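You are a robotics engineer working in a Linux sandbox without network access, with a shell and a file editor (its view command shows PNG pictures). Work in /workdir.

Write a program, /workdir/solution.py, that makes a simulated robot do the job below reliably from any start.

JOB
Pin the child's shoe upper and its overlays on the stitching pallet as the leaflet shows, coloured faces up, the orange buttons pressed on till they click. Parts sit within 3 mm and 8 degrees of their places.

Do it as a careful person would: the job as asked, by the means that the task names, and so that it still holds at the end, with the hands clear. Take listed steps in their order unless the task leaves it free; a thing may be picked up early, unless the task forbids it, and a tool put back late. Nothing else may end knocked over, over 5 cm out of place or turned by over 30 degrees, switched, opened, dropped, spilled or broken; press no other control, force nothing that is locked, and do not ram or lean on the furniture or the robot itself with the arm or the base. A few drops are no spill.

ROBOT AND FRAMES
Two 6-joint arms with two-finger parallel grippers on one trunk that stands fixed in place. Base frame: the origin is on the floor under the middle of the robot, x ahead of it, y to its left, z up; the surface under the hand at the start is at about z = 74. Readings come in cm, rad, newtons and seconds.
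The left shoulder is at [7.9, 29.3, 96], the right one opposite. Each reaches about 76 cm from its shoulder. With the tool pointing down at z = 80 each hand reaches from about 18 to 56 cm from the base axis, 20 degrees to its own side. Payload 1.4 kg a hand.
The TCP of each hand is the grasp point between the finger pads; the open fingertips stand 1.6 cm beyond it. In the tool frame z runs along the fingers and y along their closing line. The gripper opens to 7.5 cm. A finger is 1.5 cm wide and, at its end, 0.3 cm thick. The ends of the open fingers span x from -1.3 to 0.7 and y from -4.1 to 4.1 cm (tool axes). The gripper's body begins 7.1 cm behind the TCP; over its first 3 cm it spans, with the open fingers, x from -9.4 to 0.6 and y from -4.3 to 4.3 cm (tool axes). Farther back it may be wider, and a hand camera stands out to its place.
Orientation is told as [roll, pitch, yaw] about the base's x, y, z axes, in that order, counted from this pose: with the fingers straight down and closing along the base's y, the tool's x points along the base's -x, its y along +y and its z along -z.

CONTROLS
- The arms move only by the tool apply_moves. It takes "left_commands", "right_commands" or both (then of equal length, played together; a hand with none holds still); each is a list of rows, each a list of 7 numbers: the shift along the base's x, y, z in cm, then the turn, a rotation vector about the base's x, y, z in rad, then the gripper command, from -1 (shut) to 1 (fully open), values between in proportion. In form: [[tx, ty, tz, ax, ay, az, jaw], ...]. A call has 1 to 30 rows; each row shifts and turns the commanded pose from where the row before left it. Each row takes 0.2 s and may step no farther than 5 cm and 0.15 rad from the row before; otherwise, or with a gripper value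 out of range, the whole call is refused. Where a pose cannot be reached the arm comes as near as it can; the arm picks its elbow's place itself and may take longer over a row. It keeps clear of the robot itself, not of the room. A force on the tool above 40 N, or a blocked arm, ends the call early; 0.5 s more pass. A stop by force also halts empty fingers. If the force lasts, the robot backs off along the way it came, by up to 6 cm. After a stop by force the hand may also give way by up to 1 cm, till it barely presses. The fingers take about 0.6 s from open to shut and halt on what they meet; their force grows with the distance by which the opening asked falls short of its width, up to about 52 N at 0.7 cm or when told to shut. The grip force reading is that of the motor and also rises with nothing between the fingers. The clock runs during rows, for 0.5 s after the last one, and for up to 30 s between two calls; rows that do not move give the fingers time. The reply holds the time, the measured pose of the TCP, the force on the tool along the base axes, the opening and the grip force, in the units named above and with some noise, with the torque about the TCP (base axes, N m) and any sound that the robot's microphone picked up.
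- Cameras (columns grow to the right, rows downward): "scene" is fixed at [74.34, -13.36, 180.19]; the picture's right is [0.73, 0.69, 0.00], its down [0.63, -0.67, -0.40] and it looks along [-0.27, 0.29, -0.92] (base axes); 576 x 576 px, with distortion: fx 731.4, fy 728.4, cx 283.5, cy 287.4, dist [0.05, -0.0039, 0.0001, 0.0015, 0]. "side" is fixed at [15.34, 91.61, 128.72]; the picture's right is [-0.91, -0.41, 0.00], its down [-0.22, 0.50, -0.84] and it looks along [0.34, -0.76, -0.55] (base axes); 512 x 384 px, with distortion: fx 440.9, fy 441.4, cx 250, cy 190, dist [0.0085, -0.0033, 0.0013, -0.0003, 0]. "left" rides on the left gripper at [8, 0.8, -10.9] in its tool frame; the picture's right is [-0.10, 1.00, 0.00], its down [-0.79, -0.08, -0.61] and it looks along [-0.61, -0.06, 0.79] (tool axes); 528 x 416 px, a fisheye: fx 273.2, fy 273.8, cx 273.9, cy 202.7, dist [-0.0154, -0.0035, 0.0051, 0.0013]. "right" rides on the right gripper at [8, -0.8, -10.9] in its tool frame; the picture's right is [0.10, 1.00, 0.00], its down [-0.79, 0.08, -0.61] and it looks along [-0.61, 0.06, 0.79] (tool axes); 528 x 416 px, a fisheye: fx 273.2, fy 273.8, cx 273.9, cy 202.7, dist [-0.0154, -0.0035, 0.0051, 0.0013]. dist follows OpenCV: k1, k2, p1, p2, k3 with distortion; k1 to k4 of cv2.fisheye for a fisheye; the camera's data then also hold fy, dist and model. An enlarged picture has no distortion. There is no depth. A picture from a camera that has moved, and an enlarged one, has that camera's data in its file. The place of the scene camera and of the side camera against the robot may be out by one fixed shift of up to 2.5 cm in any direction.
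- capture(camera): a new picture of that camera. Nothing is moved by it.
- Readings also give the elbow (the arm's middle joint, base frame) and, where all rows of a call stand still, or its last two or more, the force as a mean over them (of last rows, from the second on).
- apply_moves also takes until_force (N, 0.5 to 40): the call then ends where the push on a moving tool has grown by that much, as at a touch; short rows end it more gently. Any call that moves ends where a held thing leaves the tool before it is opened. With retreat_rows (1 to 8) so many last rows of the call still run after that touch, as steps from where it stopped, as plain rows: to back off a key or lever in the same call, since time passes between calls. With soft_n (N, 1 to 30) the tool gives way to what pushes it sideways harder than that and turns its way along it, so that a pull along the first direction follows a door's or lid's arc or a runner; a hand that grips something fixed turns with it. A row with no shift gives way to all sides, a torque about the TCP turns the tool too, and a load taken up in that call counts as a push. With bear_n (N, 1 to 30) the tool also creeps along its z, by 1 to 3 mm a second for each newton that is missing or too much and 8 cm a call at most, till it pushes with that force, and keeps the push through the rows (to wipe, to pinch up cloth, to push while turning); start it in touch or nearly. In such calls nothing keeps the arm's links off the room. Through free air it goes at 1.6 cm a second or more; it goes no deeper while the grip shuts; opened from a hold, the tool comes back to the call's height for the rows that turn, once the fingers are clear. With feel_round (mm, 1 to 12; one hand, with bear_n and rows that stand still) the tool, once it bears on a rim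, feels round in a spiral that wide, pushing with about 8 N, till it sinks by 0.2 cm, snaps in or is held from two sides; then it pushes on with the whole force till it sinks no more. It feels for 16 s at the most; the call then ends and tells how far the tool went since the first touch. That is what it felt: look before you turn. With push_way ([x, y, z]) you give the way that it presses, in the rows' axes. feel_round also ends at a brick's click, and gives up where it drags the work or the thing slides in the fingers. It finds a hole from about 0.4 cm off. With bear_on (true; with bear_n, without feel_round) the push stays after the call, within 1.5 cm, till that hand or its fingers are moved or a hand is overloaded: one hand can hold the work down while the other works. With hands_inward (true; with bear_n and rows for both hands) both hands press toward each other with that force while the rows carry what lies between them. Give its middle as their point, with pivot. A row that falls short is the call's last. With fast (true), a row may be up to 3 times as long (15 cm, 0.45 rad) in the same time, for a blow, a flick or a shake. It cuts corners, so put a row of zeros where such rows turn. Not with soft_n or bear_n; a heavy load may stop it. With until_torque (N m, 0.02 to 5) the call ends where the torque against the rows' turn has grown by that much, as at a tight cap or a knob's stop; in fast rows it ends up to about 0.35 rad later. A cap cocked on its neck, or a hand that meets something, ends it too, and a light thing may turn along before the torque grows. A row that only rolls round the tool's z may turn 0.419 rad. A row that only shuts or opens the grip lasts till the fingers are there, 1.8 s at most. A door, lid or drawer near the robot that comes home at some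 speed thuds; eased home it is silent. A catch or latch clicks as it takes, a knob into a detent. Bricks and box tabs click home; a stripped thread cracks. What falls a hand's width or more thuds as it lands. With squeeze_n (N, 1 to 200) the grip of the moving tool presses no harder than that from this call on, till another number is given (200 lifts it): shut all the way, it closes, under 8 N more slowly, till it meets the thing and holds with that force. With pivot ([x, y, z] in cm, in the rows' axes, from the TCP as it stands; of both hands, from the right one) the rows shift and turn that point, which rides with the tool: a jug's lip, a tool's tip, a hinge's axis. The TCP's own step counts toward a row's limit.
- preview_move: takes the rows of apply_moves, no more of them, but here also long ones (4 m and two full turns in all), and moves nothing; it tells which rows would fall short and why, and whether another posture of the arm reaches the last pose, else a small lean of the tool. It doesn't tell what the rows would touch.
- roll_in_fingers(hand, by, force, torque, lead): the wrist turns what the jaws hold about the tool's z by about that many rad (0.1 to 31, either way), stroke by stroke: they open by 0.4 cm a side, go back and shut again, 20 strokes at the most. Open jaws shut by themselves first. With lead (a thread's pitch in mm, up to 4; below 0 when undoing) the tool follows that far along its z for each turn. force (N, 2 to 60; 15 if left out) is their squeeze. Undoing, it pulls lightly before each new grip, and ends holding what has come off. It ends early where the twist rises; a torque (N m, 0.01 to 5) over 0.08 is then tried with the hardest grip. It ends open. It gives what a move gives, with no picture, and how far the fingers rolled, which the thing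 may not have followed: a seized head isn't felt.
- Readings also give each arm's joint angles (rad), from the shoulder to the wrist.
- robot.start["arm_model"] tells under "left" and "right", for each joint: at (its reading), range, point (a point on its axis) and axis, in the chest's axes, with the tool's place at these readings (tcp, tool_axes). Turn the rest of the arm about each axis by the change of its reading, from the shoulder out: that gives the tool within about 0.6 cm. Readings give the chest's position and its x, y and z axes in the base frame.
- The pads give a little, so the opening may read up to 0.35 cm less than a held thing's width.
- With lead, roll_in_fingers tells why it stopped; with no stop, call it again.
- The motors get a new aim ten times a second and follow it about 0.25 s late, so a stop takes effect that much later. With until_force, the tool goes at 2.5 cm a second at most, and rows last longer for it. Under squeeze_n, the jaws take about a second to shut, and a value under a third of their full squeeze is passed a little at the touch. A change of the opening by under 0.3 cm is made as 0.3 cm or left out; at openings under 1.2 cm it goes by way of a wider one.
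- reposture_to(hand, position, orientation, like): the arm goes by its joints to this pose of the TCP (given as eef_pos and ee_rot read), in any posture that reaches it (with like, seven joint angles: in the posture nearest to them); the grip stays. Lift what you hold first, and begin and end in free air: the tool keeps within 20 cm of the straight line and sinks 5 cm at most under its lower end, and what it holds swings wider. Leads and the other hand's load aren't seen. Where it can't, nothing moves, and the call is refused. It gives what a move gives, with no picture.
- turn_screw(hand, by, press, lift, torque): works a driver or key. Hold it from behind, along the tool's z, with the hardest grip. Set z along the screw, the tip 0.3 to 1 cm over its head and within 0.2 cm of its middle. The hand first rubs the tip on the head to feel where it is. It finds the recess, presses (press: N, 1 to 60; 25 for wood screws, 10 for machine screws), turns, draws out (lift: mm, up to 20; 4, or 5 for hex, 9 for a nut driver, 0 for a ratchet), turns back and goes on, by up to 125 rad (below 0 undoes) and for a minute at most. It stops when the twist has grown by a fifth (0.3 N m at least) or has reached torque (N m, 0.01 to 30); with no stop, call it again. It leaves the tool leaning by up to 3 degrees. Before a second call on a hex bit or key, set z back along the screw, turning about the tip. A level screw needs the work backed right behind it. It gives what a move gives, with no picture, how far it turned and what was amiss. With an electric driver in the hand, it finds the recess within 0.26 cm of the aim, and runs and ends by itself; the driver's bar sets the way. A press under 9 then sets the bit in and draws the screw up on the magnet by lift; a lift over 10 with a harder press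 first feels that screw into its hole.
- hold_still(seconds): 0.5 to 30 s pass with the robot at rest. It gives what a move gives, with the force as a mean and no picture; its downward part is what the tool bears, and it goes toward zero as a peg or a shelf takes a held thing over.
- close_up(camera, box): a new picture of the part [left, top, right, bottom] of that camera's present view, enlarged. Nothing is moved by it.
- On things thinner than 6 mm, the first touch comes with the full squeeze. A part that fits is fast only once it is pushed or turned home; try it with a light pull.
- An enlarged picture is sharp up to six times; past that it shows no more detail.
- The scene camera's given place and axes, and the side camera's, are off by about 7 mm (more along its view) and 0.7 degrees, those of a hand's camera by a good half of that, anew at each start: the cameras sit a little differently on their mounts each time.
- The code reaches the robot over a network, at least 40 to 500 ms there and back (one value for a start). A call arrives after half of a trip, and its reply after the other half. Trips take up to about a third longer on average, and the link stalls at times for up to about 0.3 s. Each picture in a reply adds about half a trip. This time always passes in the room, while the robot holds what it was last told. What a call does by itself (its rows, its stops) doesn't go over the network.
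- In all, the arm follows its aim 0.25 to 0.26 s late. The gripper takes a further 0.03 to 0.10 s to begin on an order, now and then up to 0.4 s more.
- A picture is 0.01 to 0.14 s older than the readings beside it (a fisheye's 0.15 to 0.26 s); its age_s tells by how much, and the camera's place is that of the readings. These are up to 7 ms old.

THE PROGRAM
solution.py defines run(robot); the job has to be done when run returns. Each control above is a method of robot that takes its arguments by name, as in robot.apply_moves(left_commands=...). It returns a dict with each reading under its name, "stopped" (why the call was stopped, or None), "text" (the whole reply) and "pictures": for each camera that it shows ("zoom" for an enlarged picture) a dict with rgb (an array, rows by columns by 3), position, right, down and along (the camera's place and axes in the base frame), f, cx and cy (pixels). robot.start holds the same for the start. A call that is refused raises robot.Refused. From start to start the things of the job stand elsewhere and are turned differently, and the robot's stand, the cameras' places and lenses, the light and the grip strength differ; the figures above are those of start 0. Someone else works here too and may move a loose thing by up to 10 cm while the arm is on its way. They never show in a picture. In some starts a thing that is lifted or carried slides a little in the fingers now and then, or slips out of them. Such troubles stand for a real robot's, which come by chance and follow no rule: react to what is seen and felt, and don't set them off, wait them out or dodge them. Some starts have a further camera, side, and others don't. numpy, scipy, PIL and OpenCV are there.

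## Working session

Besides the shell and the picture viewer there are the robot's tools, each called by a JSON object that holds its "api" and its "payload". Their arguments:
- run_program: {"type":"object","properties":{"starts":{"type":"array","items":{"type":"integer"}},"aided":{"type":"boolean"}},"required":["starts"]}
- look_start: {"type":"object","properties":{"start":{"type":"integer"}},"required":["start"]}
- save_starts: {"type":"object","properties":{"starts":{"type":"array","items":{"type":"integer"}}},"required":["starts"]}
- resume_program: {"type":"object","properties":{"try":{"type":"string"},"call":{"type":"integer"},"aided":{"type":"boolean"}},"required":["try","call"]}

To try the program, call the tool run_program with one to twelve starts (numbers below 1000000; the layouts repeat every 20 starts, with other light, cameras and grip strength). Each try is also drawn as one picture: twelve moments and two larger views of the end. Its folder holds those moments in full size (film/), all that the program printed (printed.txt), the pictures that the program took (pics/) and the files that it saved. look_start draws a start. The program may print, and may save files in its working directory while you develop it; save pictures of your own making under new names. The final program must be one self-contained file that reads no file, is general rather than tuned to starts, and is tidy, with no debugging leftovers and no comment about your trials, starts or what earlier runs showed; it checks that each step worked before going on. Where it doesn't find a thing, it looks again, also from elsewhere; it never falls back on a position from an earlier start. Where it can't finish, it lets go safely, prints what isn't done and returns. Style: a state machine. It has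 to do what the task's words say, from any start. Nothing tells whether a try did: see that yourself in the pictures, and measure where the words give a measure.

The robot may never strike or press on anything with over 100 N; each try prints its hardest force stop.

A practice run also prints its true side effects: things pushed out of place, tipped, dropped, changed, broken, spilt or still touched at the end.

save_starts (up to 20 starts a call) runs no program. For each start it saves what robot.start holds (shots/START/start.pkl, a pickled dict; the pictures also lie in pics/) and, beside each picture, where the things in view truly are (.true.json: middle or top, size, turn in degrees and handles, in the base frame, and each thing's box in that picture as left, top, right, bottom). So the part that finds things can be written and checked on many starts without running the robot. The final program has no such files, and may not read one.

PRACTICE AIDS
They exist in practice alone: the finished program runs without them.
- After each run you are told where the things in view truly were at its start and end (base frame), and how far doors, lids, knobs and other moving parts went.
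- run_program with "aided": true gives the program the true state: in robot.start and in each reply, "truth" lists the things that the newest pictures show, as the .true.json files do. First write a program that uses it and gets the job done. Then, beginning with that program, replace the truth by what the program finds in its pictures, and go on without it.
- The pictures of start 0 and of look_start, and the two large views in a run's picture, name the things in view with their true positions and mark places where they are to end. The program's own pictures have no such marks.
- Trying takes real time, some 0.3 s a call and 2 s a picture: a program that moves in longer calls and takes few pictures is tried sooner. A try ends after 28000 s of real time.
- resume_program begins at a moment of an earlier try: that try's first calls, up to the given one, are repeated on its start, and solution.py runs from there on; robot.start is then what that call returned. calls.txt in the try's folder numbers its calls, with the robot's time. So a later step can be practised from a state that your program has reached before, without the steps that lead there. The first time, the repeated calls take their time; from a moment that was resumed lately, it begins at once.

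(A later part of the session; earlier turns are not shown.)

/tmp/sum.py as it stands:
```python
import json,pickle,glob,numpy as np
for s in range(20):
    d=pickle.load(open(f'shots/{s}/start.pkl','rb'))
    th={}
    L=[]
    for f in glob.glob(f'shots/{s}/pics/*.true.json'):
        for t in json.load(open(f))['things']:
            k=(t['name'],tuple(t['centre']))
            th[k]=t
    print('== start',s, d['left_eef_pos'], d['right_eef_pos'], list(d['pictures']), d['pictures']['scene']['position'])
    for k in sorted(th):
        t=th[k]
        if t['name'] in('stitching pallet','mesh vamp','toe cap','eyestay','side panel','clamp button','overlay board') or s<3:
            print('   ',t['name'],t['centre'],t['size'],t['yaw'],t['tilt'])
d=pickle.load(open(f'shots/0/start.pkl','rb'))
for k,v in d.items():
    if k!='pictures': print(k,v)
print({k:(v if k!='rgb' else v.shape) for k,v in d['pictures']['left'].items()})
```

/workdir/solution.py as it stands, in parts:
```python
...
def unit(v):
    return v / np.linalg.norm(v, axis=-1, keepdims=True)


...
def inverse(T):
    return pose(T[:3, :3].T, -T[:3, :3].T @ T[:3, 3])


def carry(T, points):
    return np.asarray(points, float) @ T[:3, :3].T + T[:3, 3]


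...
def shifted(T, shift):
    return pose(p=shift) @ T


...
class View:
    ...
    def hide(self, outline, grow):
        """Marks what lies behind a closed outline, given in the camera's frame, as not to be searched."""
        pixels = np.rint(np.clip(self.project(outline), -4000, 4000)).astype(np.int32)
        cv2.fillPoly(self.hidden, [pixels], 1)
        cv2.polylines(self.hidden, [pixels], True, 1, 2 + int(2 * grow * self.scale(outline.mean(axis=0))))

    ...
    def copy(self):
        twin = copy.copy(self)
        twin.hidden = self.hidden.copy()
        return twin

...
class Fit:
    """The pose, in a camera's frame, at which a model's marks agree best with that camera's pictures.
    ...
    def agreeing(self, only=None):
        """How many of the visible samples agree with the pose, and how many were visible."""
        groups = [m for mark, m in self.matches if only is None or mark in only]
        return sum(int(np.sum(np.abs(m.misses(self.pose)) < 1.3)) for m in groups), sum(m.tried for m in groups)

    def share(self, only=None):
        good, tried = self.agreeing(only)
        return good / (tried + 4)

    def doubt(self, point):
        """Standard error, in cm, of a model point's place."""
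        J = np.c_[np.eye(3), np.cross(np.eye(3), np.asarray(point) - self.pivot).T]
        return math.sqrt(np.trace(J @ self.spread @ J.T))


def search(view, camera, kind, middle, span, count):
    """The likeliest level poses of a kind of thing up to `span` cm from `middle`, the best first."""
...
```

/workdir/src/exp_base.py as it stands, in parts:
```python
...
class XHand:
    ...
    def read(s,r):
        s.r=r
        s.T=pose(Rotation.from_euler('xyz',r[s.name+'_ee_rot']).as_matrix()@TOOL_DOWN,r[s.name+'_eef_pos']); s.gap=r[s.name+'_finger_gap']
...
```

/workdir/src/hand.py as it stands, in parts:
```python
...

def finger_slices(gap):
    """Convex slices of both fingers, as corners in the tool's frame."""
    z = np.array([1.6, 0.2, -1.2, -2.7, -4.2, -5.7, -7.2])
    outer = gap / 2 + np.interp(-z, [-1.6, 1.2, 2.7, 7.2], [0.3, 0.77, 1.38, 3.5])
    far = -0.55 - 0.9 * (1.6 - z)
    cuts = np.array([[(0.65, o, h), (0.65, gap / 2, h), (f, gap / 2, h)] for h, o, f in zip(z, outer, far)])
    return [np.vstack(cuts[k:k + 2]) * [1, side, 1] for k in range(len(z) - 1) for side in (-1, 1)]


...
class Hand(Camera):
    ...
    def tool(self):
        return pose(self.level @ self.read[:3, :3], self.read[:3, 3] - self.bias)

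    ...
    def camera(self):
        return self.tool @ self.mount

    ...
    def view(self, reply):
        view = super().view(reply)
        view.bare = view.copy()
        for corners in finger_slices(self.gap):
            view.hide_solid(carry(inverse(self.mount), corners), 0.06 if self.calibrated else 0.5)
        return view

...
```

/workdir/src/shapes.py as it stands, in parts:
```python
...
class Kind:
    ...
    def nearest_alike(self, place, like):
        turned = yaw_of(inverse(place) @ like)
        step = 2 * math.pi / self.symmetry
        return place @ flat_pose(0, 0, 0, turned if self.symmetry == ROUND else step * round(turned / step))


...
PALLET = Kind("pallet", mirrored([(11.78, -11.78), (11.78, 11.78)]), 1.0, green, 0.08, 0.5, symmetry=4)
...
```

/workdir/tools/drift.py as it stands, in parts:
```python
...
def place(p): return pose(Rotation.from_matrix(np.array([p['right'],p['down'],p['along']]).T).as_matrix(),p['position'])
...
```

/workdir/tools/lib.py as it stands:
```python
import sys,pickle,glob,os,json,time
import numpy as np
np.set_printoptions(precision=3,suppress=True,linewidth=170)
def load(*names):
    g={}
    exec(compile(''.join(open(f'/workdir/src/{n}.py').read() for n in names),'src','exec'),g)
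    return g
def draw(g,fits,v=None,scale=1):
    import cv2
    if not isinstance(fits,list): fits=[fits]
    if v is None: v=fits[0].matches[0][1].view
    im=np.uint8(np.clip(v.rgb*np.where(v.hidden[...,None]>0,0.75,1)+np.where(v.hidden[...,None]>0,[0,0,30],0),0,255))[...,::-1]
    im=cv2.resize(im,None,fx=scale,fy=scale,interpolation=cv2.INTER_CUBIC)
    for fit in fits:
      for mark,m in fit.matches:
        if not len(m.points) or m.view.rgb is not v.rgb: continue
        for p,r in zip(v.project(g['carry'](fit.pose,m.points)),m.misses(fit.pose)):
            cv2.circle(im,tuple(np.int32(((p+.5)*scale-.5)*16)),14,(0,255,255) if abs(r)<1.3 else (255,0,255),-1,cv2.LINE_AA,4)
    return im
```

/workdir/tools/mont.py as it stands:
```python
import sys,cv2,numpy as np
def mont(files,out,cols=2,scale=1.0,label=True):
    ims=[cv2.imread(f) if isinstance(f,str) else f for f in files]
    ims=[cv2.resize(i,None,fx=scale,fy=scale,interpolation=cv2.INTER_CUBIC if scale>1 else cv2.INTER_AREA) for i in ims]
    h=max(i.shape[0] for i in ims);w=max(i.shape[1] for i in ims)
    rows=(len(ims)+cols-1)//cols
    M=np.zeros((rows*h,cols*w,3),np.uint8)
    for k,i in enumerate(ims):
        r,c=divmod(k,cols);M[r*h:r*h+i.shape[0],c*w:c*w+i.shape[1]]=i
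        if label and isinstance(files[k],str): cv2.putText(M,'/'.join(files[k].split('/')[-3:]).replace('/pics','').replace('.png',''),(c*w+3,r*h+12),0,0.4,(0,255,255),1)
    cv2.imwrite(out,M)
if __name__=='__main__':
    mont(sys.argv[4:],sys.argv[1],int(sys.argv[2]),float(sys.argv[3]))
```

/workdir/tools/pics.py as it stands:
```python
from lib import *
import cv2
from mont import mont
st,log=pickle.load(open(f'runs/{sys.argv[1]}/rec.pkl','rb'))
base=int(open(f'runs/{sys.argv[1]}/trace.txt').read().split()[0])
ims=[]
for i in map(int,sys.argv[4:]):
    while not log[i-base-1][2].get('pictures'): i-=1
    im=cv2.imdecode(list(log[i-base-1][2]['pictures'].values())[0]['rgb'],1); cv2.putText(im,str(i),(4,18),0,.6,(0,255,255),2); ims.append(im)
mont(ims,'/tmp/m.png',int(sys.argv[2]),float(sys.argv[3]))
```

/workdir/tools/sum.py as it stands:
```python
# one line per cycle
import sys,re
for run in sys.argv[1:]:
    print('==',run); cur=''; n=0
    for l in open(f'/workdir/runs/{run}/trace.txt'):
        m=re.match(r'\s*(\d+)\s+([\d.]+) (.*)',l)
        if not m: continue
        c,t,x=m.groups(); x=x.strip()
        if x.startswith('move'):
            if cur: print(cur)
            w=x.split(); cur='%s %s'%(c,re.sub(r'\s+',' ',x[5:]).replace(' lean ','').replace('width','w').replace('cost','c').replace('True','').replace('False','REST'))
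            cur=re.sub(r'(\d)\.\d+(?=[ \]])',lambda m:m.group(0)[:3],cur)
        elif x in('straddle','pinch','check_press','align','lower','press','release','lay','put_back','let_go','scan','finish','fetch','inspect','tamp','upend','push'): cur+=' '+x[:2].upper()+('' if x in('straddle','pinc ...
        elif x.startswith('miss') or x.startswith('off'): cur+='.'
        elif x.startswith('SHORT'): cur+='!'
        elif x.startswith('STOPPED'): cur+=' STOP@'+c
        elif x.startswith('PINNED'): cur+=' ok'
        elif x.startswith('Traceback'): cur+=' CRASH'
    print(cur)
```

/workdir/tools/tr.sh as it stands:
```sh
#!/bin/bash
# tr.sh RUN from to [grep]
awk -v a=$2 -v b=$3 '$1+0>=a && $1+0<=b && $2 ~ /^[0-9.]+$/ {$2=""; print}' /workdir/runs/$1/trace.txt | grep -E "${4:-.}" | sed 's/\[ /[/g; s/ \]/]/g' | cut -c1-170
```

View /tmp/m.png

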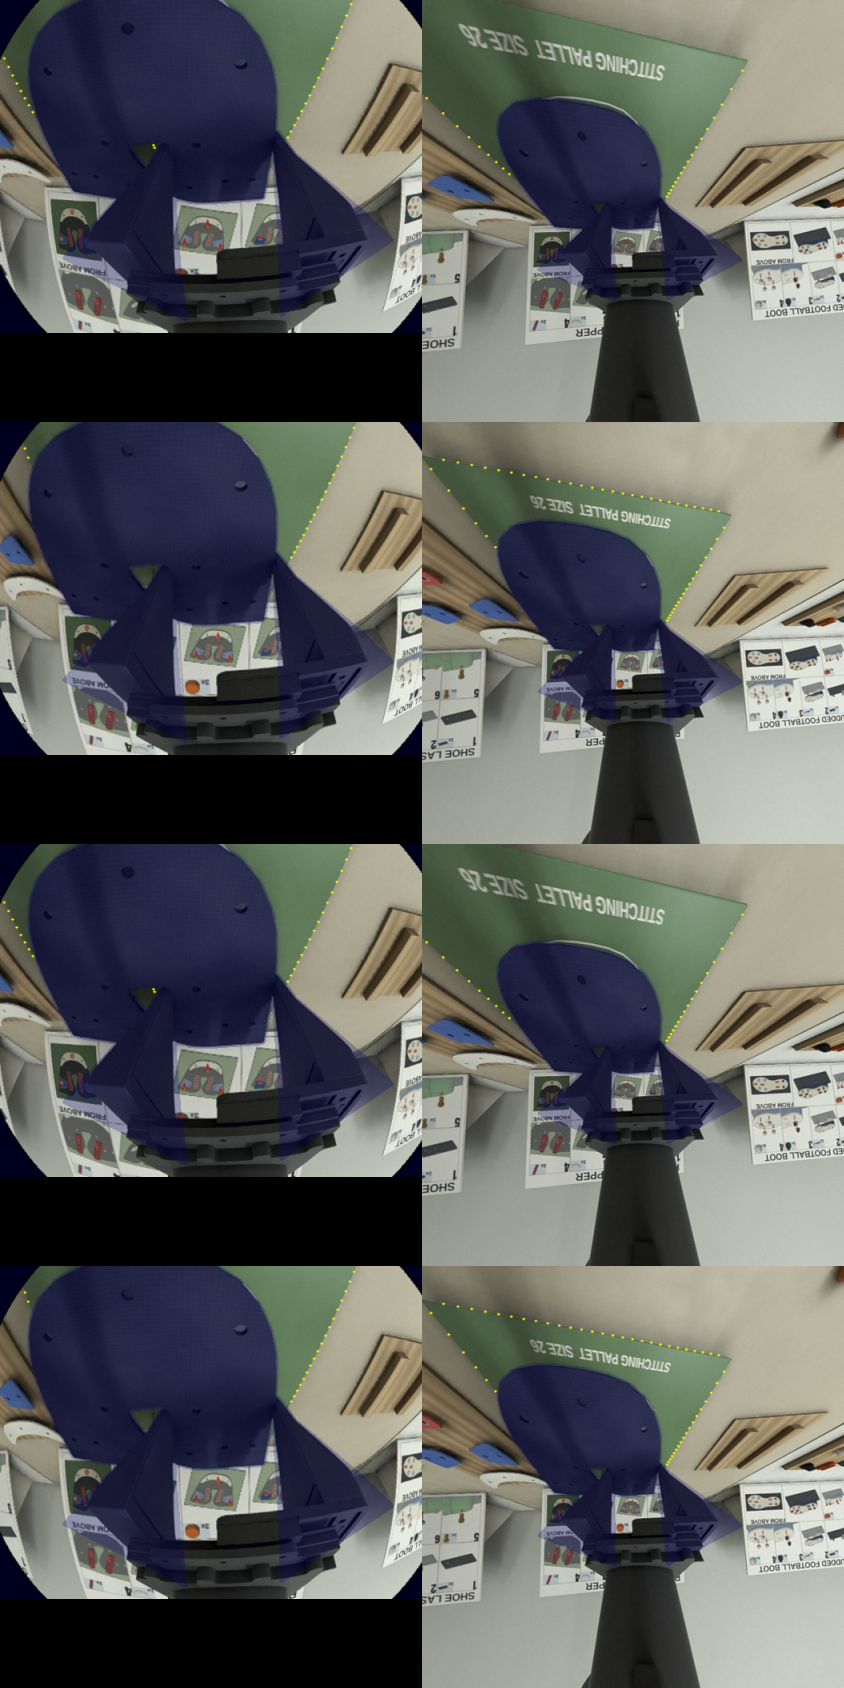

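```bash
cd /workdir && tools/tr.sh 011_start112 151 440 "move|part|off|at grip|gap|STOP|overh|SHORT" | cut -c1-130 | sed 's/doubt.*//' | head -64; python3 tools/pics.py 011_start112 4 0.6 163 188 212 240 268 294 412 436
```

```text
151  move toe cap left lean 28 width 3.15 cost 7.6 [35.99 2.06] -> [61.43 15.2] True
159  part [36.18 2.3 74.19] tilt [-0.5 -0.5] moved [0.02 -0.03 0.03] [(132, 161), (13, 24)] 
159  off [-0.01 -0.07 1.24] 0.010
168  at grip [0.12 -0.09 0.11] [-2.4, 1.0, 4.1]
169  gap 2.51 width 3.15
178  move toe cap left lean 28 width 2.65 cost 8.0 [37.35 1.74] -> [61.43 15.2] True
186  part [37.53 2.09 74.23] tilt [-0.4 -0.1] moved [-0. -0.12 0.07] [(131, 154), (13, 24)] 
186  off [0.05 0.02 1.17] 0.006
194  at grip [0.05 0.15 0.01] [-2.6, 2.6, 5.0]
195  SHORT []
195  STOPPED stopped in row 1 (left hand): the force on the tool passed its limit at 40 N (the readings are from after the stop); 
203  move toe cap left lean 36 width 3.15 cost 8.9 [37.74 1.5] -> [61.43 15.2] True
212  part [38.06 1.71 74.04] tilt [-0.2 0.4] moved [0.11 0.04 -0.03] [(128, 173), (13, 24)] 
212  off [-0.05 -0.1 1.21] 0.008
218  at grip [-0.02 -0.11 0.12] [-3.8, 2.5, 7.7]
219  gap 2.53 width 3.15
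227  move toe cap left lean 20 width 2.65 cost 9.3 [39.57 0.99] -> [61.43 15.2] True
236  part [39.78 1.4 74.19] tilt [0. -1.] moved [0.13 -0.04 -0.] [(121, 137), (16, 24)] 
236  off [-0.15 -0.02 1.08] 0.005
243  at grip [-0.09 -0.09 0.05] [-4.5, 3.1, 8.6]
244  gap 2.34 width 2.65
245  SHORT []
245  STOPPED stopped in row 5 (left hand): the held thing left the tool; the commanded pose is now the measured one
255  move toe cap left lean 20 width 2.1 cost 9.3 [39.55 1.17] -> [61.43 15.2] True
265  part [39.67 1.62 74.4] tilt [-0.4 2.5] moved [0.02 -0.13 0.08] [(120, 141), (17, 24)] 
265  off [0.12 0.15 1.17] 0.006
273  at grip [0.15 0.16 -0.06] [-3.8, 3.4, 6.9]
274  gap 1.74 width 2.1
275  SHORT []
275  STOPPED stopped in row 5 (left hand): the held thing left the tool; the commanded pose is now the measured one
283  move toe cap left lean 28 width 3.15 cost 9.4 [39.56 2.02] -> [61.43 15.2] True
292  part [39.76 2.22 74.09] tilt [0.2 -0.1] moved [0.18 0.04 -0.02] [(130, 158), (13, 24)] 
292  off [-0.14 0.03 1.25] 0.011
299  at grip [-0.14 -0. 0.02] [-5.1, 5.4, 11.2]
300  gap 2.66 width 3.15
301  SHORT []
301  STOPPED stopped in row 4 (left hand): the held thing left the tool; the commanded pose is now the measured one
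310  move toe cap left lean 28 width 2.1 cost 9.4 [40.37 1.62] -> [61.43 15.2] True
319  part [40.65 2.09 74.16] tilt [0.1 0.2] moved [0.13 -0.07 0.07] [(123, 153), (15, 24)] 
319  off [-0.15 0.13 1.01] 0.019
326  at grip [-0.15 0.1 0.04] [-3.0, 3.3, 8.4]
327  gap 1.58 width 2.1
328  SHORT []
328  STOPPED stopped in row 5 (left hand): the held thing left the tool; the commanded pose is now the measured one
337  move toe cap left lean 28 width 2.65 cost 9.8 [40.98 0.93] -> [61.44 15.2] True
345  part [40.86 1.23 74.4] tilt [0.5 3.] moved [-0.14 -0.05 0.15] [(123, 155), (17, 24)] 
345  off [0.12 -0. 1.08] 0.007
352  at grip [0.11 -0.01 -0.09] [-3.6, 3.5, 9.0]
353  gap 2.06 width 2.65
354  SHORT []
354  STOPPED stopped in row 5 (left hand): the held thing left the tool; the commanded pose is now the measured one
364  move toe cap left lean 36 width 2.65 cost 10.3 [41.32 1.17] -> [61.44 15.2] True
372  part [41.61 1.43 74.13] tilt [1.6 3.7] moved [0.34 0.09 -0.04] [(134, 171), (11, 24)] 
372  off [-0.44 -0.11 1.28] 0.012
376  part [41.68 1.39 74.11] tilt [1.6 4.] moved [0.07 -0.04 -0.02] [(136, 172), (12, 24)] 
376  off [-0.05 0.05 1.14] 0.001
382  at grip [0.01 0.16 0.05] [-7.5, 4.6, 14.1]
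383  gap 2.1 width 2.65
384  SHORT []
384  STOPPED stopped in row 4 (left hand): the held thing left the tool; the commanded pose is now the measured one
393  move toe cap left lean 20 width 1.9 cost 10.7 [42.36 0.36] -> [61.45 15.21] True
402  part [43.07 1.14 73.94] tilt [0.3 0.5] moved [0.28 0.01 -0.07] [(134, 167), (0, 0)] 
402  off [-0.23 0.12 1.23] 0.013
406  part [43.11 1.15 73.95] tilt [0.3 0.5] moved [0.05 0.01 0.01] [(137, 168), (0, 0)] 
```

View /tmp/m.png

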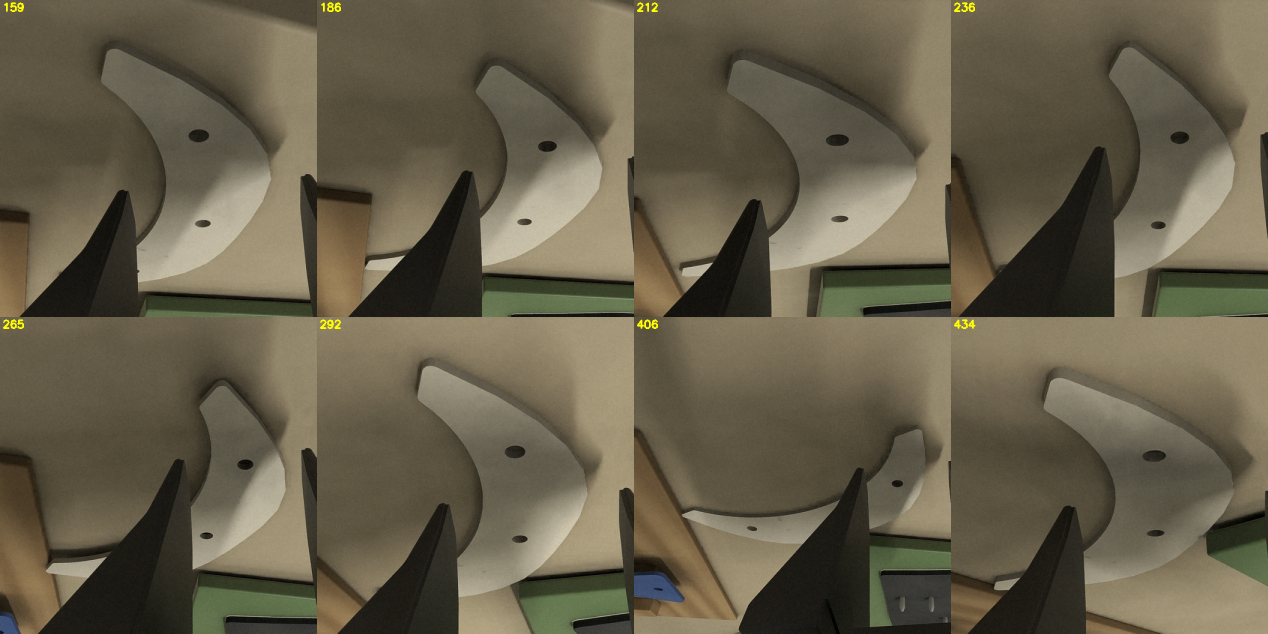

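```bash
cd /workdir && python3 tools/sum.py 011_start103 011_start111 011_start102 | cut -c1-150; tools/tr.sh 011_start103 85 140 "move|part|pallet|laid|overh|spot|SHORT" | cut -c1-130 | sed 's/doubt.*//'
```

```text
== 011_start103
27 vamp left20 w 6.8 c 3.0 [58.2 42.7] -> [54.2 13.9]  ST. PI AL... LO.. RE ok
74 toe cap right41 w 1.9 c 27.3 [60.6 -9.3] -> [36.7 15.5 ] REST ST.. PI LAY LET
113 toe cap left10 w 3.1 c 9.7 [40.4 14.7] -> [46.7 13.2]  ST. PI LET SCA
151 toe cap left0 w 3.1 c 9.8 [40.0 13.5] -> [46.8 13.2]  ST. PI LET SCA
188 toe cap left20 w 3.1 c 10.1 [40.0 13.4] -> [46.8 13.2]  ST.! STOP@201 LET
211 toe cap left0 w 3.2 c 10.3 [40.0 14.6] -> [47.1 13.7]  ST. PI LET
238 toe cap left10 w 3.2 c 10.3 [40.0 14.6] -> [47.1 13.7]  ST. PI LET
263 toe cap left10 w 3.2 c 10.4 [40.0 14.6] -> [47.1 13.7]  ST.. PI LET SCA
305 toe cap left20 w 3.2 c 10.6 [40.0 13.5 ] -> [46.8 13.2]  ST.! STOP@318 LET
329 toe cap left0 w 3.2 c 10.6 [40.0 14.6] -> [47.1 13.7]  ST. PI LET
354 toe cap left20 w 3.2 c 11.0 [40.0 14.6] -> [47.1 13.7]  ST.! STOP@367 LET
378 toe cap left0 w 3.2 c 11.0 [40.0 14.6] -> [47.1 13.7]  ST.! STOP@391 LET
402 toe cap left28 w 3.1 c 11.2 [40.0 14.6] -> [47.1 13.7]  ST..! STOP@419 LET SCA
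441 toe cap left28 w 3.2 c 11.7 [40.1 13.4] -> [46.8 13.2]  ST.! STOP@455 LET
464 toe cap left10 w 3.1 c 11.7 [40.1 14.6] -> [47.1 13.7]  ST. PI LET FIN
== 011_start111
80 vamp left20 w 6.8 c 3.0 [57.1 46.3] -> [61.5 21.3]  ST. PI AL... LO.. RE ok
126 toe cap left41 w 3.1 c 18.4 [58.5 -3.9] -> [39.3 23.8] REST ST. PI LAY LET
160 toe cap left20 w 3.1 c 2.6 [39.1 24.6] -> [61.8 28.5]  ST. PI AL..... LO.. RE ok
229 eyestay left20 w 1.8 c 3.3 [46.8 -3.8] -> [58.6 18.1 ]  ST. PI AL... LO.. RE ok
282 eyestay left10 w 1.8 c 10.7 [41.7 -3.8] -> [64.2 17.9 ]  ST. PI AL.... PUT LAY LET SCA SCA
435 eyestay left0 w 1.8 c 15.2 [56.7 16.4] -> [64.2 17.9 ]  SCA
469 eyestay left10 w 1.8 c 15.5 [56.7 16.4] -> [64.2 17.9 ]  SCA
505 eyestay left20 w 1.8 c 15.2 [56.7 16.4] -> [64.2 17.9 ]  SCA
540 eyestay left20 w 1.8 c 15.6 [56.7 16.4] -> [64.2 17.9 ]  SCA
574 eyestay left10 w 1.8 c 15.9 [56.8 16.5] -> [64.2 17.9]  SCA
610 eyestay left0 w 1.8 c 16.2 [56.7 16.5] -> [64.2 17.9]  SCA
644 eyestay left28 w 1.8 c 17.0 [56.7 16.4] -> [64.2 17.9 ]  SCA
679 eyestay left0 w 1.8 c 17.2 [56.7 16.5] -> [64.2 17.9 ]  FIN
== 011_start102
20 vamp left10 w 6.8 c 1.5 [49.8 45.3] -> [45.3 17.2]  ST. PI AL....... LO.. RE ok
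186 toe cap right41 w 1.9 c 20.9 [59.6 -7.5] -> [ 32.2 -11.5 ] REST ST.. PI LAY LET
236 toe cap left20 w 3.1 c 2.1 [ 33.8 -11.7] -> [38.2 16.4]  ST. PI AL... LO.. RE ok
290 eyestay left20 w 1.8 c 3.0 [42.6 -8.1] -> [48.3 20.3]  ST. PI AL LET
325 eyestay left20 w 1.8 c 2.6 [45.5 -3.3] -> [48.3 20.3]  ST.! STOP@336 LET! STOP@342 LET!
356 eyestay left28 w 1.8 c 3.3 [45.9 -3.2] -> [48.3 20.3]  ST LET
378 eyestay left28 w 1.8 c 5.4 [47.4 -3.4] -> [48.3 20.3]  ST... PI LET
416 eyestay left36 w 1.8 c 6.4 [49.7 -3.5] -> [48.9 14.8 ]  ST.. PI LET
450 eyestay left28 w 1.8 c 8.0 [51.2 -4.1 ] -> [48.3 20.3]  ST.. PI LET
480 eyestay left41 w 1.8 c 16.8 [61.1 -4.6] -> [30. -6.] REST ST... PI LAY LET
542 eyestay left10 w 1.8 c 1.5 [31.0 -5.6] -> [48.3 20.3]  ST. PI AL..... LO.. RE ok SCA SCA SCA FIN
87  part [58.04 -9.07 76.35] tilt [-6.4 0.5] moved [0.04 -0.02 0.04] [(183, 220), (0, 0)] 
94  part [57. -9.28 78.34] tilt [-3. 3.9] moved [-0.87 -0.18 -0.3] [(144, 190), (0, 0)] 
94  overhang 0.33
99  part [36.5 15.33 77.23] tilt [0.7 0.] moved [-0.26 -0.18 0.07] [(170, 182), (33, 34)] 
99  pallet [52.83 12.22 75.44] [(68, 152), (4, 32), (1, 98)] 
103  laid [0.3 -0.01 1.83] [-4.9, -6.3, 7.5]
112  scene pallet [53.93 13.59 77.01] 0.75
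113  spot toe cap [40.46 14.71 73.12] -86 0.96 0.87
113  move toe cap left lean 10 width 3.17 cost 9.7 [40.46 14.71] -> [46.75 13.28] True
118  spot toe cap [40.46 14.7 74.82] -87 0.96 0.94
122  part [40.59 14.73 74.42] tilt [-16.2 -0.9] moved [0.12 0.04 -0.39] [(175, 193), (36, 36)] 
137  scene pallet [53.99 13.6 76.95] 0.82
138  spot toe cap [39.81 14.08 74.79] -81 0.56 0.48
139  spot toe cap [74.47 8.67 75.77] -70 0.34 0.21
```

```bash
cd /workdir && tools/tr.sh 011_start111 0 80 "spot|pallet|bias|mount|lines" | cut -c1-120 | sed 's/doubt.*//' | head -14;  tools/tr.sh 011_start111 305 360 "part|pallet|miss|steer|overh|laid|SHORT|put" | cut -c1-110 | sed 's/doubt.*//';  tools/tr.sh 011_start102 40 186 "miss|pallet|steer" | cut -c1-90 | sed 's/doubt.*//' | awk 'NR%3==0' | head -20; python3 tools/pics.py 011_start103 3 0.75 94 99 113 118 111 137
```

```text
7  scene pallet [61.58 21.34 74.11] 0.95
7  lines [0.04, 0.98, 0.03, 0.02]
8  spot vamp [57.1 46.34 76.89] -89 0.89 0.92
13  mount True [8.35 -0.87 -11.39]
14  pallet [60.44 25.05 74.9] [(35, 70), (1, 22), (79, 199)] 
18  scene pallet [61.59 21.35 74.09] 0.93
19  spot vamp [57.1 46.34 76.9] -89 0.88 0.91
22  pallet [60.58 25.26 74.88] [(37, 71), (3, 22), (84, 204)] 
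26  scene pallet [61.58 21.34 74.13] 0.94
27  spot vamp [57.1 46.34 76.88] -89 0.89 0.91
30  pallet [60.19 24.41 75.25] [(38, 72), (1, 22), (76, 200)] 
34  scene pallet [61.59 21.35 74.09] 0.93
35  spot vamp [57.1 46.33 76.91] -89 0.89 0.92
38  pallet [58.88 24.34 75.49] [(26, 72), (1, 22), (54, 205)] 
309  part [64.16 17.89 78.8] tilt [-14.7 2.6] moved [0. 0.05 0.05] [(97, 110), (109, 120)] 
309  pallet [61.85 21.26 75.08] [(60, 60), (18, 20), (50, 91)] 
309  miss [0.55 0.03] mean [0.43 0.04] z 3.46 3.56
313  part [64.3 17.95 77.15] tilt [-14. 3.1] moved [-0.01 -0.04 -0.04] [(95, 108), (110, 120)] 
313  pallet [61.79 21.27 74.99] [(60, 60), (16, 18), (47, 90)] 
313  miss [0.27 -0.02] mean [0.25 -0.02] z 1.86 2.08
316  steer [-0.21 0.03 -0.2] 0.21
318  steer [-0.07 0.02 -0.32] 0.09
321  steer [0.2 -0.01 0.2] 0.21
323  steer [0.1 0.04 0.19] 0.12
326  steer [-0.16 -0. -0.21] 0.17
328  part [64.18 18.02 76.76] tilt [-14.5 2.4] moved [0. 0.01 0.02] [(94, 108), (109, 120)] 
328  pallet [61.64 21.33 75.06] [(57, 57), (16, 18), (48, 89)] 
328  miss [0.22 -0.03] mean [0.21 -0.03] z 1.43 1.58
331  steer [0.36 -0.09 0.69] 0.38
333  steer [-0.02 0.06 0.04] 0.06
335  part [64.32 18.03 76.92] tilt [-13.7 2.7] moved [0. -0.03 -0.02] [(95, 108), (115, 120)] 
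335  pallet [62.03 21.25 75.01] [(59, 59), (15, 18), (42, 84)] 
335  miss [0.47 -0.12] mean [0.47 -0.12] z 1.63 1.8
335  put_back
342  part [41.97 -4.77 79.32] tilt [-0.2 1.4] moved [-0.01 -0.01 -0.03] [(97, 110), (108, 120)] 
342  pallet [61.59 21.34 75.] [(0, 0), (0, 0), (0, 0)] 
346  laid [0.05 -0.04 0.52] [-1.0, 0.9, 0.5]
354  scene pallet [61.59 21.34 74.1] 0.95
57  pallet [45.36 17.14 75.08] [(82, 82), (0, 0), (10, 10)] 
67  steer [0.08 0.02 -0.04] 0.10
75  miss [0.13 0.02] mean [0.1 0.01] z 1.69 1.74
92  steer [-0.06 -0.06 -0.07] 0.10
101  pallet [45.38 17.31 75.01] [(78, 78), (0, 0), (11, 13)] 
113  steer [-0.05 -0.18 -0.14] 0.22
129  steer [0.02 0.03 0.14] 0.04
137  steer [0.02 0.06 0.02] 0.07
151  steer [-0. -0.12 0.18] 0.15
155  miss [0.21 0.07] mean [0.21 0.07] z 1.87 2.06
163  steer [0.02 -0.11 -0.05] 0.13
167  miss [-0.05 -0.05] mean [-0.04 -0.04] z 1.68 1.71
175  miss [-0.11 0.08] mean [-0.09 0.08] z 0.71 0.77
```

View /tmp/m.png

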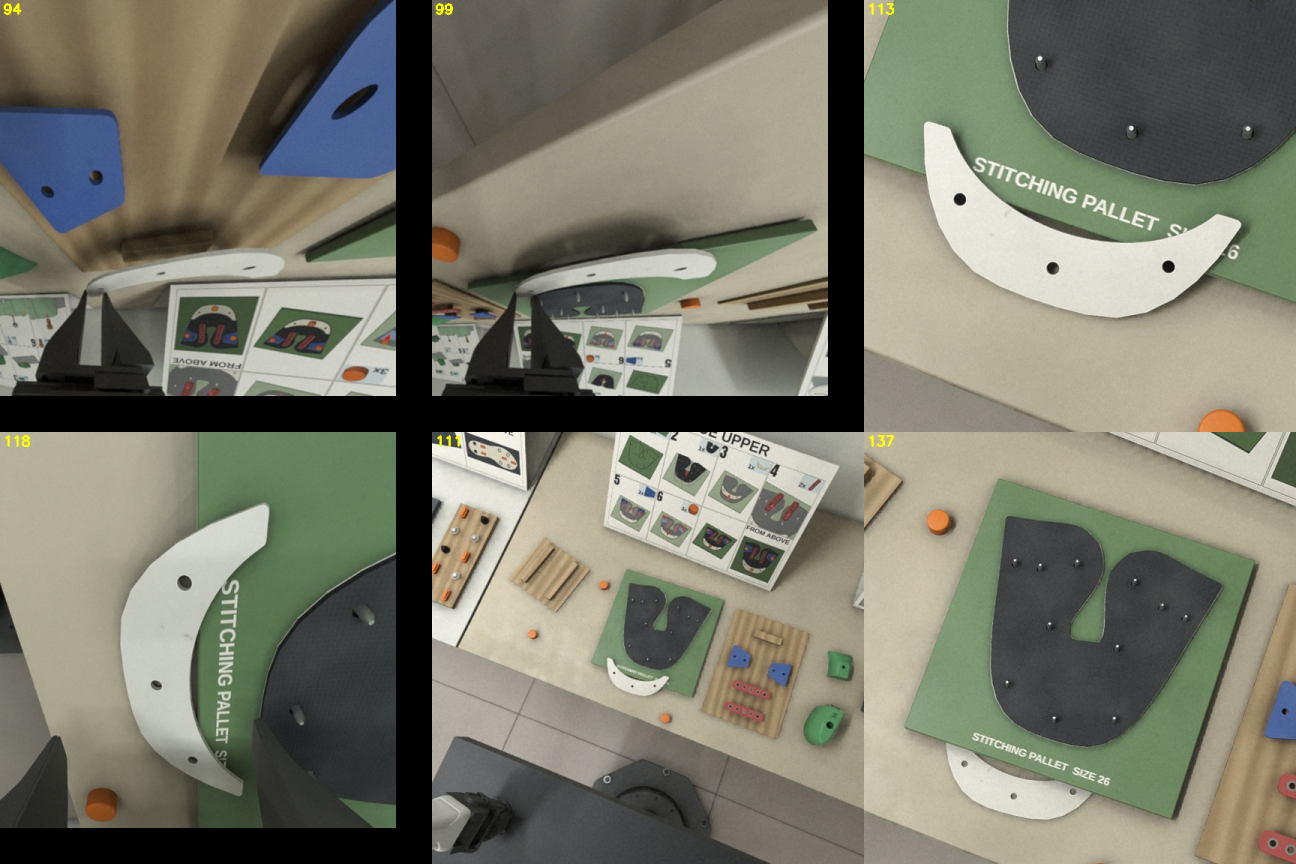

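```bash
cd /workdir && for r in 100 101 102 103 111 112 115 116; do echo $r; tools/tr.sh 011_start$r 0 82 "bias|mount" | cut -c1-90 | paste -s; done; tools/tr.sh 011_start103 0 87 "pallet|spot|part.*tilt" | cut -c1-120 | sed 's/doubt.*//' | awk 'NR<8 || NR>17'; W=pallet S=0.8 C=4 python3 tools/replay.py 011_start111 14 >/dev/null;  cp /tmp/m.png /tmp/m1.png; W=pallet S=0.8 C=4 python3 tools/replay.py 011_start103 14 >/dev/null; python3 -c "
import cv2,numpy as np
cv2.imwrite('/tmp/m.png',np.hstack([cv2.imread('/tmp/m1.png'),cv2.imread('/tmp/m.png')]))"
```

```text
100
12  mount True [8.15 -0.89 -10.9]	13  bias [1.17 -2.43 0.09] [1.78 -2.75 0.]	19  mount True [7.67 1.03 -10.51]	20  bias [1.12 -2.14 -0.1] [1.47 0.87 0.]
101
11  mount True [8.12 -0.88 -11.02]	12  bias [3.63 1.98 -0.05] [-0.82 -0.52 0.]	18  mount True [8.26 0.53 -11.51]	19  bias [3.49 0.66 0.45] [1.81 3. 0.]
102
12  mount True [7.82 -1.05 -10.51]	13  bias [2.85 1. 0.22] [-2.74 -1.89 0.]	19  mount True [7.59 0.36 -10.98]	20  bias [1.23 -1.3 0.11] [-0.77 3.22 0.]
103
11  mount True [8.26 -1.06 -10.66]	20  bias [1.39 1.97 -0.26] [-4.09 -2.57 0.]	26  mount True [8.38 1.17 -11.17]	27  bias [-1.86 2.1 -0.13] [0.22 -3.68 0.]
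111
13  mount True [8.35 -0.87 -11.39]	73  bias [-1.13 2.9 -0.92] [-3.02 -0.76 0.]	79  mount True [7.93 0.64 -10.98]	80  bias [-2.89 1.44 0.11] [0.85 1.73 0.]
112
12  mount True [8.02 -1.19 -11.15]	13  bias [-0.55 -2.05 0.16] [-1.62 -0.5 0.]	19  mount True [8.17 0.61 -11.82]	20  bias [-0.24 -1.62 0.26] [1.81 -0.71 0.]
115
14  mount True [7.75 -0.53 -11.]	15  bias [-1.26 1.27 0.35] [0.21 0.28 0.]	21  mount True [7.53 0.59 -10.29]	22  bias [-1.17 1.44 -0.] [-0.46 -0.57 0.]
116
11  mount True [8.17 -0.35 -10.66]	12  bias [1.95 -0.46 -0.19] [-0.2 -0.63 0.]	18  mount True [7.87 0.91 -10.9]	19  bias [1.85 -0.4 0.01] [-1.21 -0.4 0.]
6  scene pallet [53.97 13.6 76.91] 0.83
7  spot vamp [58.3 42.58 73.89] -105 0.59 0.81
12  pallet [54.1 16.44 75.39] [(47, 59), (0, 20), (92, 173)] 
16  scene pallet [54.26 13.97 75.27] 0.92
17  spot vamp [58.29 42.72 75.77] -105 0.83 0.82
20  pallet [55.12 16.78 75.15] [(46, 60), (0, 20), (87, 178)] 
27  pallet [51.61 16.02 74.65] [(85, 85), (18, 20), (198, 198)] 
62  pallet [54.26 13.95 75.] [(82, 82), (0, 0), (34, 42)] 
68  part [54.23 13.94 75.42] tilt [0. 0.1] moved [-0.03 -0.03 0.02] [(179, 184)] 
68  pallet [54.25 13.94 75.03] [(118, 121), (0, 0), (0, 0)] 
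73  scene pallet [53.97 13.6 76.92] 0.83
74  spot toe cap [60.61 -9.37 75.42] -90 0.96 0.94
79  spot toe cap [58.5 -9.04 76.15] -92 0.95 0.93
83  part [58. -9.06 76.31] tilt [-6.3 0.5] moved [-0.49 -0.02 0.17] [(177, 220), (0, 0)] 
87  part [58.04 -9.07 76.35] tilt [-6.4 0.5] moved [0.04 -0.02 0.04] [(183, 220), (0, 0)] 
```

View /tmp/m.png

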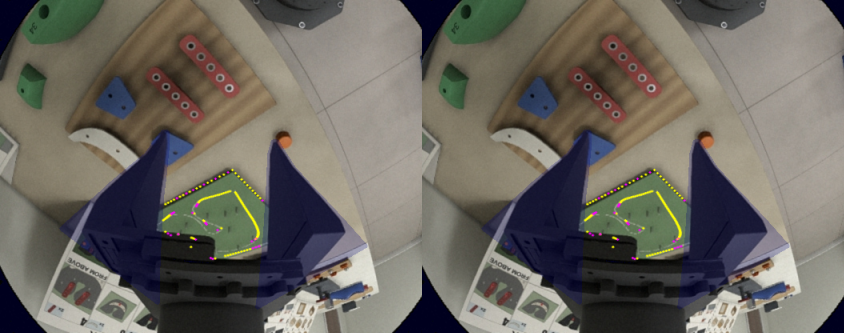

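```bash
cd /workdir && cp -r src src_bak3
python3 - <<'EOF'
import re
p='/workdir/src/hand.py'; s=open(p).read()
s=s.replace('''def finger_slices(gap):
    """Convex slices of both fingers, as corners in the tool's frame."""''','''def gripper_solids(gap):
    """The gripper's body and convex slices of both fingers, as corners in the tool's frame."""''')
s=s.replace('''    return [np.vstack(cuts[k:k + 2]) * [1, side, 1] for k in range(len(z) - 1) for side in (-1, 1)]''','''    body = np.array(list(itertools.product((0.6, -9.4), (-5.2, 5.2), (-6.0, -10.0))))
    return [body] + [np.vstack(cuts[k:k + 2]) * [1, side, 1] for k in range(len(z) - 1) for side in (-1, 1)]''')
s=s.replace("in finger_slices(self.gap)","in gripper_solids(self.gap)")
open(p,'w').write(s)
p='/workdir/src/shapes.py'; s=open(p).read()
s+='''

def measure_pallet(eye, views, place, marks):
    """The best fit of the pallet, looked for first at `place`, then along the line of sight, then farther off."""
    def rivals(T):
        sight = inverse(eye.camera)[:3, :3] @ unit((eye.camera @ T - eye.camera)[:3, 3] * [1, 1, 0])
        return [Fit(views, marks, shifted(T, k * sight), [0.3] * 3 + [0.02] * 3, 0.35) for k in (0, -0.55, 0.55, -1.1, 1.1)]

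    def by_outline(starts):
        fits = [Fit(views, PALLET.marks, inverse(eye.camera) @ T, [1.0] * 3 + [0.05] * 3, 1.2) for T in starts]
        return [PALLET.nearest_alike(fit.pose, guess) for fit in sorted(fits, key=Fit.share)[-2:]]

    guess = inverse(eye.camera) @ place
    best = max(rivals(guess), key=Fit.share)
    if best.share() < 0.8:
        others = by_outline([place]) + by_outline(search(views[0], eye.camera, PALLET, place[:3, 3], 14, 4))
        best = max([best] + [fit for T in others for fit in rivals(T)], key=Fit.share)
    return best
'''
open(p,'w').write(s)
EOF
cat > tools/pal1.py <<'EOF'
# dataset of pallet views -> /tmp/pal.pkl
from lib import *
D=[]
for run in sys.argv[1:]:
    g={}; exec(compile(open(f'runs/{run}/solution.py').read(),'solution.py','exec'),g)
    st,log=pickle.load(open(f'runs/{run}/rec.pkl','rb')); states=pickle.load(open(f'runs/{run}/states.pkl','rb')); base=states[0][0]
    class R: start={}
    seen={}
    for (n0,a,b0),(n1,b,blob) in zip(states,states[1:]):
        if (a,b) not in(('align','lower'),('align','put_back'),('study','plan'),('study','survey'),('release','begin_part')): continue
        j=g['load_job'](blob,R); h=j.hand
        k=j.pinned[-1][0] if a=='release' else j.kind
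        if a=='release' and k.name=='button': continue
        key=(a,len(j.todo),j.rounds); seen[key]=seen.get(key,0)+1
        if seen[key]>1: continue
        ids=[n1-1] if a=='study' else [n1-2,n1-1]
        if not all(log[i-base][2].get('pictures') for i in ids): continue
        part=None if a=='study' else g['inverse'](h.camera)@(j.place if a=='release' else h.tool@j.held)
        D.append(dict(run=run,n=n1,state=a,kind=k.name,lean=j.hold and j.hold.lean,pics=[list(log[i-base][2]['pictures'].values())[0] for i in ids],mount=h.mount,gap=h.gap,part=part,tool=h.tool,pallet=j.pallet,bare=len(j.pinned)<=(a=='release')))
pickle.dump(D,open('/tmp/pal.pkl','wb')); print(len(D))
EOF
python3 tools/pal1.py 011_start{100,101,102,103,111,112,115,116}
cat > tools/pal2.py <<'EOF'
from lib import *
import cv2
g=load('kin','vision','shapes','hand'); inv,carry=g['inverse'],g['carry']
D=pickle.load(open('/tmp/pal.pkl','rb')); K={x.name:x for x in g.values() if type(x).__name__=='Kind'}
un=lambda p: dict(p,rgb=cv2.imdecode(p['rgb'],1)[...,::-1].copy())
def prep(d):
    h=object.__new__(g['Hand']); h.mount,h.gap,h.calibrated,h.read,h.level,h.bias=d['mount'],d['gap'],True,d['tool'],np.eye(3),np.zeros(3)
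    views=[h.view({'pictures':{'x':un(p)}}) for p in d['pics']]
    if d['part'] is not None:
        k=K[d['kind']]; T=g['Fit'](views,k.marks,d['part'],[.7]*3+[.035]*3,0.15).pose
        for v in views:
            for rim in k.rims: v.hide(carry(T,rim),0.08)
    return h,views,[g['PALLET'].edge,g['PIN_TIPS'],g['PRINTED_LINE'] if d['bare'] else g['PINNED_VAMP']]
if __name__=='__main__':
  rng=np.random.default_rng(0); a,b=int(sys.argv[1]),int(sys.argv[2])
  for d in D[a::b]:
    h,views,marks=prep(d); t=time.time(); fits=[]
    for i in range(4):
        P=g['turned_about'](g['shifted'](d['pallet'],rng.normal(0,[.6,.6,.25])),h.tool[:3,3],rng.normal(0,.012,3))
        fits.append(g['measure_pallet'](h,views,P,marks))
    best=max(fits,key=g['Fit'].share); pt=carry(inv(d['pallet']),h.tool[:3,3]) if d['state']!='study' else np.zeros(3)
    err=[np.linalg.norm(carry(f.pose,pt)-carry(best.pose,pt)) for f in fits]
    inner=best.share(marks[1:])
    if max(err)>0.06 or best.share()<0.75 or inner<0.55 and best.agreeing(marks[1:])[1]>0 or best.doubt((0,0,1))>0.05:
        print(d['run'][-3:],d['n'],d['state'][:2],d['kind'][:4],d['lean'],[best.agreeing([m]) for m in marks],'err',np.round(err,2),'sh',np.round([f.share() for f in fits],2),'dbt %.2f'%best.doubt((0,0,1)),'%.1fs'%((time.time()-t)/4),flush=True)
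EOF
(OMP_NUM_THREADS=1 python3 tools/pal2.py 0 2 > /tmp/p0.txt & OMP_NUM_THREADS=1 python3 tools/pal2.py 1 2 > /tmp/p1.txt; wait); sort /tmp/p0.txt /tmp/p1.txt | tr -s ' '
```

```text
107
100 50 al vamp 10 [(81, 81), (0, 0), (9, 13)] err [0. 0. 0. 0.] sh [0.92 0.92 0.92 0.92] dbt 0.01 0.4s
101 575 al butt 0 [(50, 66), (3, 12), (73, 100)] err [0.4 0.06 0. 0.06] sh [0.66 0.69 0.69 0.69] dbt 0.03 5.4s
101 643 al butt 20 [(66, 80), (5, 14), (73, 107)] err [0. 0. 0. 0.01] sh [0.7 0.7 0.7 0.7] dbt 0.02 6.2s
101 702 al butt 36 [(46, 52), (2, 12), (60, 84)] err [0. 0. 0. 0.] sh [0.71 0.71 0.71 0.71] dbt 0.02 5.9s
103 12 st vamp None [(24, 31), (0, 16), (118, 131)] err [0.48 0. 0.46 0.94] sh [0.77 0.78 0.77 0.64] dbt 0.09 1.3s
111 14 st vamp None [(23, 29), (0, 4), (66, 75)] err [0.25 0.13 0.97 0. ] sh [0.79 0.78 0.77 0.79] dbt 0.16 0.7s
111 22 st vamp None [(22, 30), (2, 2), (56, 61)] err [0. 0.19 2. 0.1 ] sh [0.82 0.82 0.69 0.81] dbt 0.14 0.7s
111 30 st vamp None [(31, 31), (0, 0), (42, 43)] err [0.59 0. 0.41 0.94] sh [0.89 0.94 0.88 0.93] dbt 0.20 0.6s
111 335 al eyes 10 [(59, 59), (16, 18), (41, 83)] err [0. 0. 0. 0.] sh [0.71 0.71 0.71 0.71] dbt 0.01 6.0s
111 38 st vamp None [(28, 30), (0, 0), (39, 39)] err [0.69 0.3 1.38 0. ] sh [0.83 0.87 0.76 0.92] dbt 0.21 0.5s
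111 47 st vamp None [(30, 34), (0, 0), (36, 36)] err [0. 0.45 0.44 0.31] sh [0.89 0.84 0.84 0.86] dbt 0.24 0.4s
111 55 st vamp None [(25, 31), (0, 0), (29, 29)] err [0.31 0. 0.22 0.17] sh [0.82 0.84 0.82 0.82] dbt 0.27 0.3s
111 65 st vamp None [(24, 25), (0, 0), (17, 17)] err [0. 0.57 0.35 0.59] sh [0.89 0.8 0.86 0.82] dbt 0.29 0.3s
112 526 al eyes 36 [(90, 98), (12, 14), (74, 119)] err [0. 0. 0. 0.] sh [0.74 0.74 0.74 0.75] dbt 0.01 5.8s
112 535 re eyes 36 [(84, 96), (14, 20), (76, 127)] err [0.01 0.01 0.01 0. ] sh [0.69 0.69 0.69 0.7 ] dbt 0.01 6.6s
112 660 al side 28 [(67, 80), (8, 12), (73, 110)] err [0.01 0.01 0.01 0. ] sh [0.71 0.71 0.71 0.72] dbt 0.02 4.9s
112 922 al butt 28 [(55, 57), (6, 12), (23, 62)] err [0. 0. 0. 0.] sh [0.62 0.62 0.62 0.62] dbt 0.01 6.4s
115 116 al vamp 28 [(59, 59), (4, 4), (47, 62)] err [0. 2.43 0. 3.12] sh [0.85 0.77 0.84 0.71] dbt 0.01 1.3s
115 172 al vamp 20 [(53, 53), (0, 0), (41, 41)] err [1.6 0. 1.77 0. ] sh [0.65 0.96 0.68 0.96] dbt 0.01 1.0s
115 56 al vamp 20 [(71, 73), (0, 0), (0, 0)] err [0.05 0.1 0. 0.5 ] sh [0.88 0.92 0.92 0.92] dbt 0.18 0.6s
116 1414 al butt 28 [(67, 75), (4, 16), (77, 108)] err [0. 0. 0. 0.] sh [0.73 0.73 0.73 0.73] dbt 0.02 6.3s
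116 1486 al butt 36 [(45, 49), (7, 12), (62, 79)] err [0.07 0.07 0.07 0. ] sh [0.77 0.77 0.77 0.79] dbt 0.03 5.4s
116 844 al eyes 20 [(64, 64), (15, 18), (58, 98)] err [0. 0. 0. 0.] sh [0.74 0.74 0.74 0.74] dbt 0.01 6.1s
```

```bash
cd /workdir && cat > /tmp/v.py <<'EOF'
import sys; sys.path.insert(0,'/workdir/tools')
from pal2 import *
from mont import mont
ims=[]
for run,n in (('115',116),('101',575),('112',922)):
    d=[d for d in D if d['run'].endswith(run) and d['n']==n][0]
    h,views,marks=prep(d); f=g['measure_pallet'](h,views,d['pallet'],marks); print(f.share(),(h.camera@f.pose)[:3,3],d['pallet'][:3,3])
    ims+=[draw(g,f,v) for v in views]
mont([ims[i] for i in (0,2,4,1,3,5)],'/tmp/m.png',3,0.85)
EOF
python3 /tmp/v.py
```

```text
0.782051282051282 [54.183 10.05  75.801] [53.557 10.57  75.   ]
0.6648351648351648 [50.122  4.335 75.159] [49.995  4.298 75.   ]
0.6222222222222222 [54.286 14.638 75.003] [54.287 14.637 75.   ]
```

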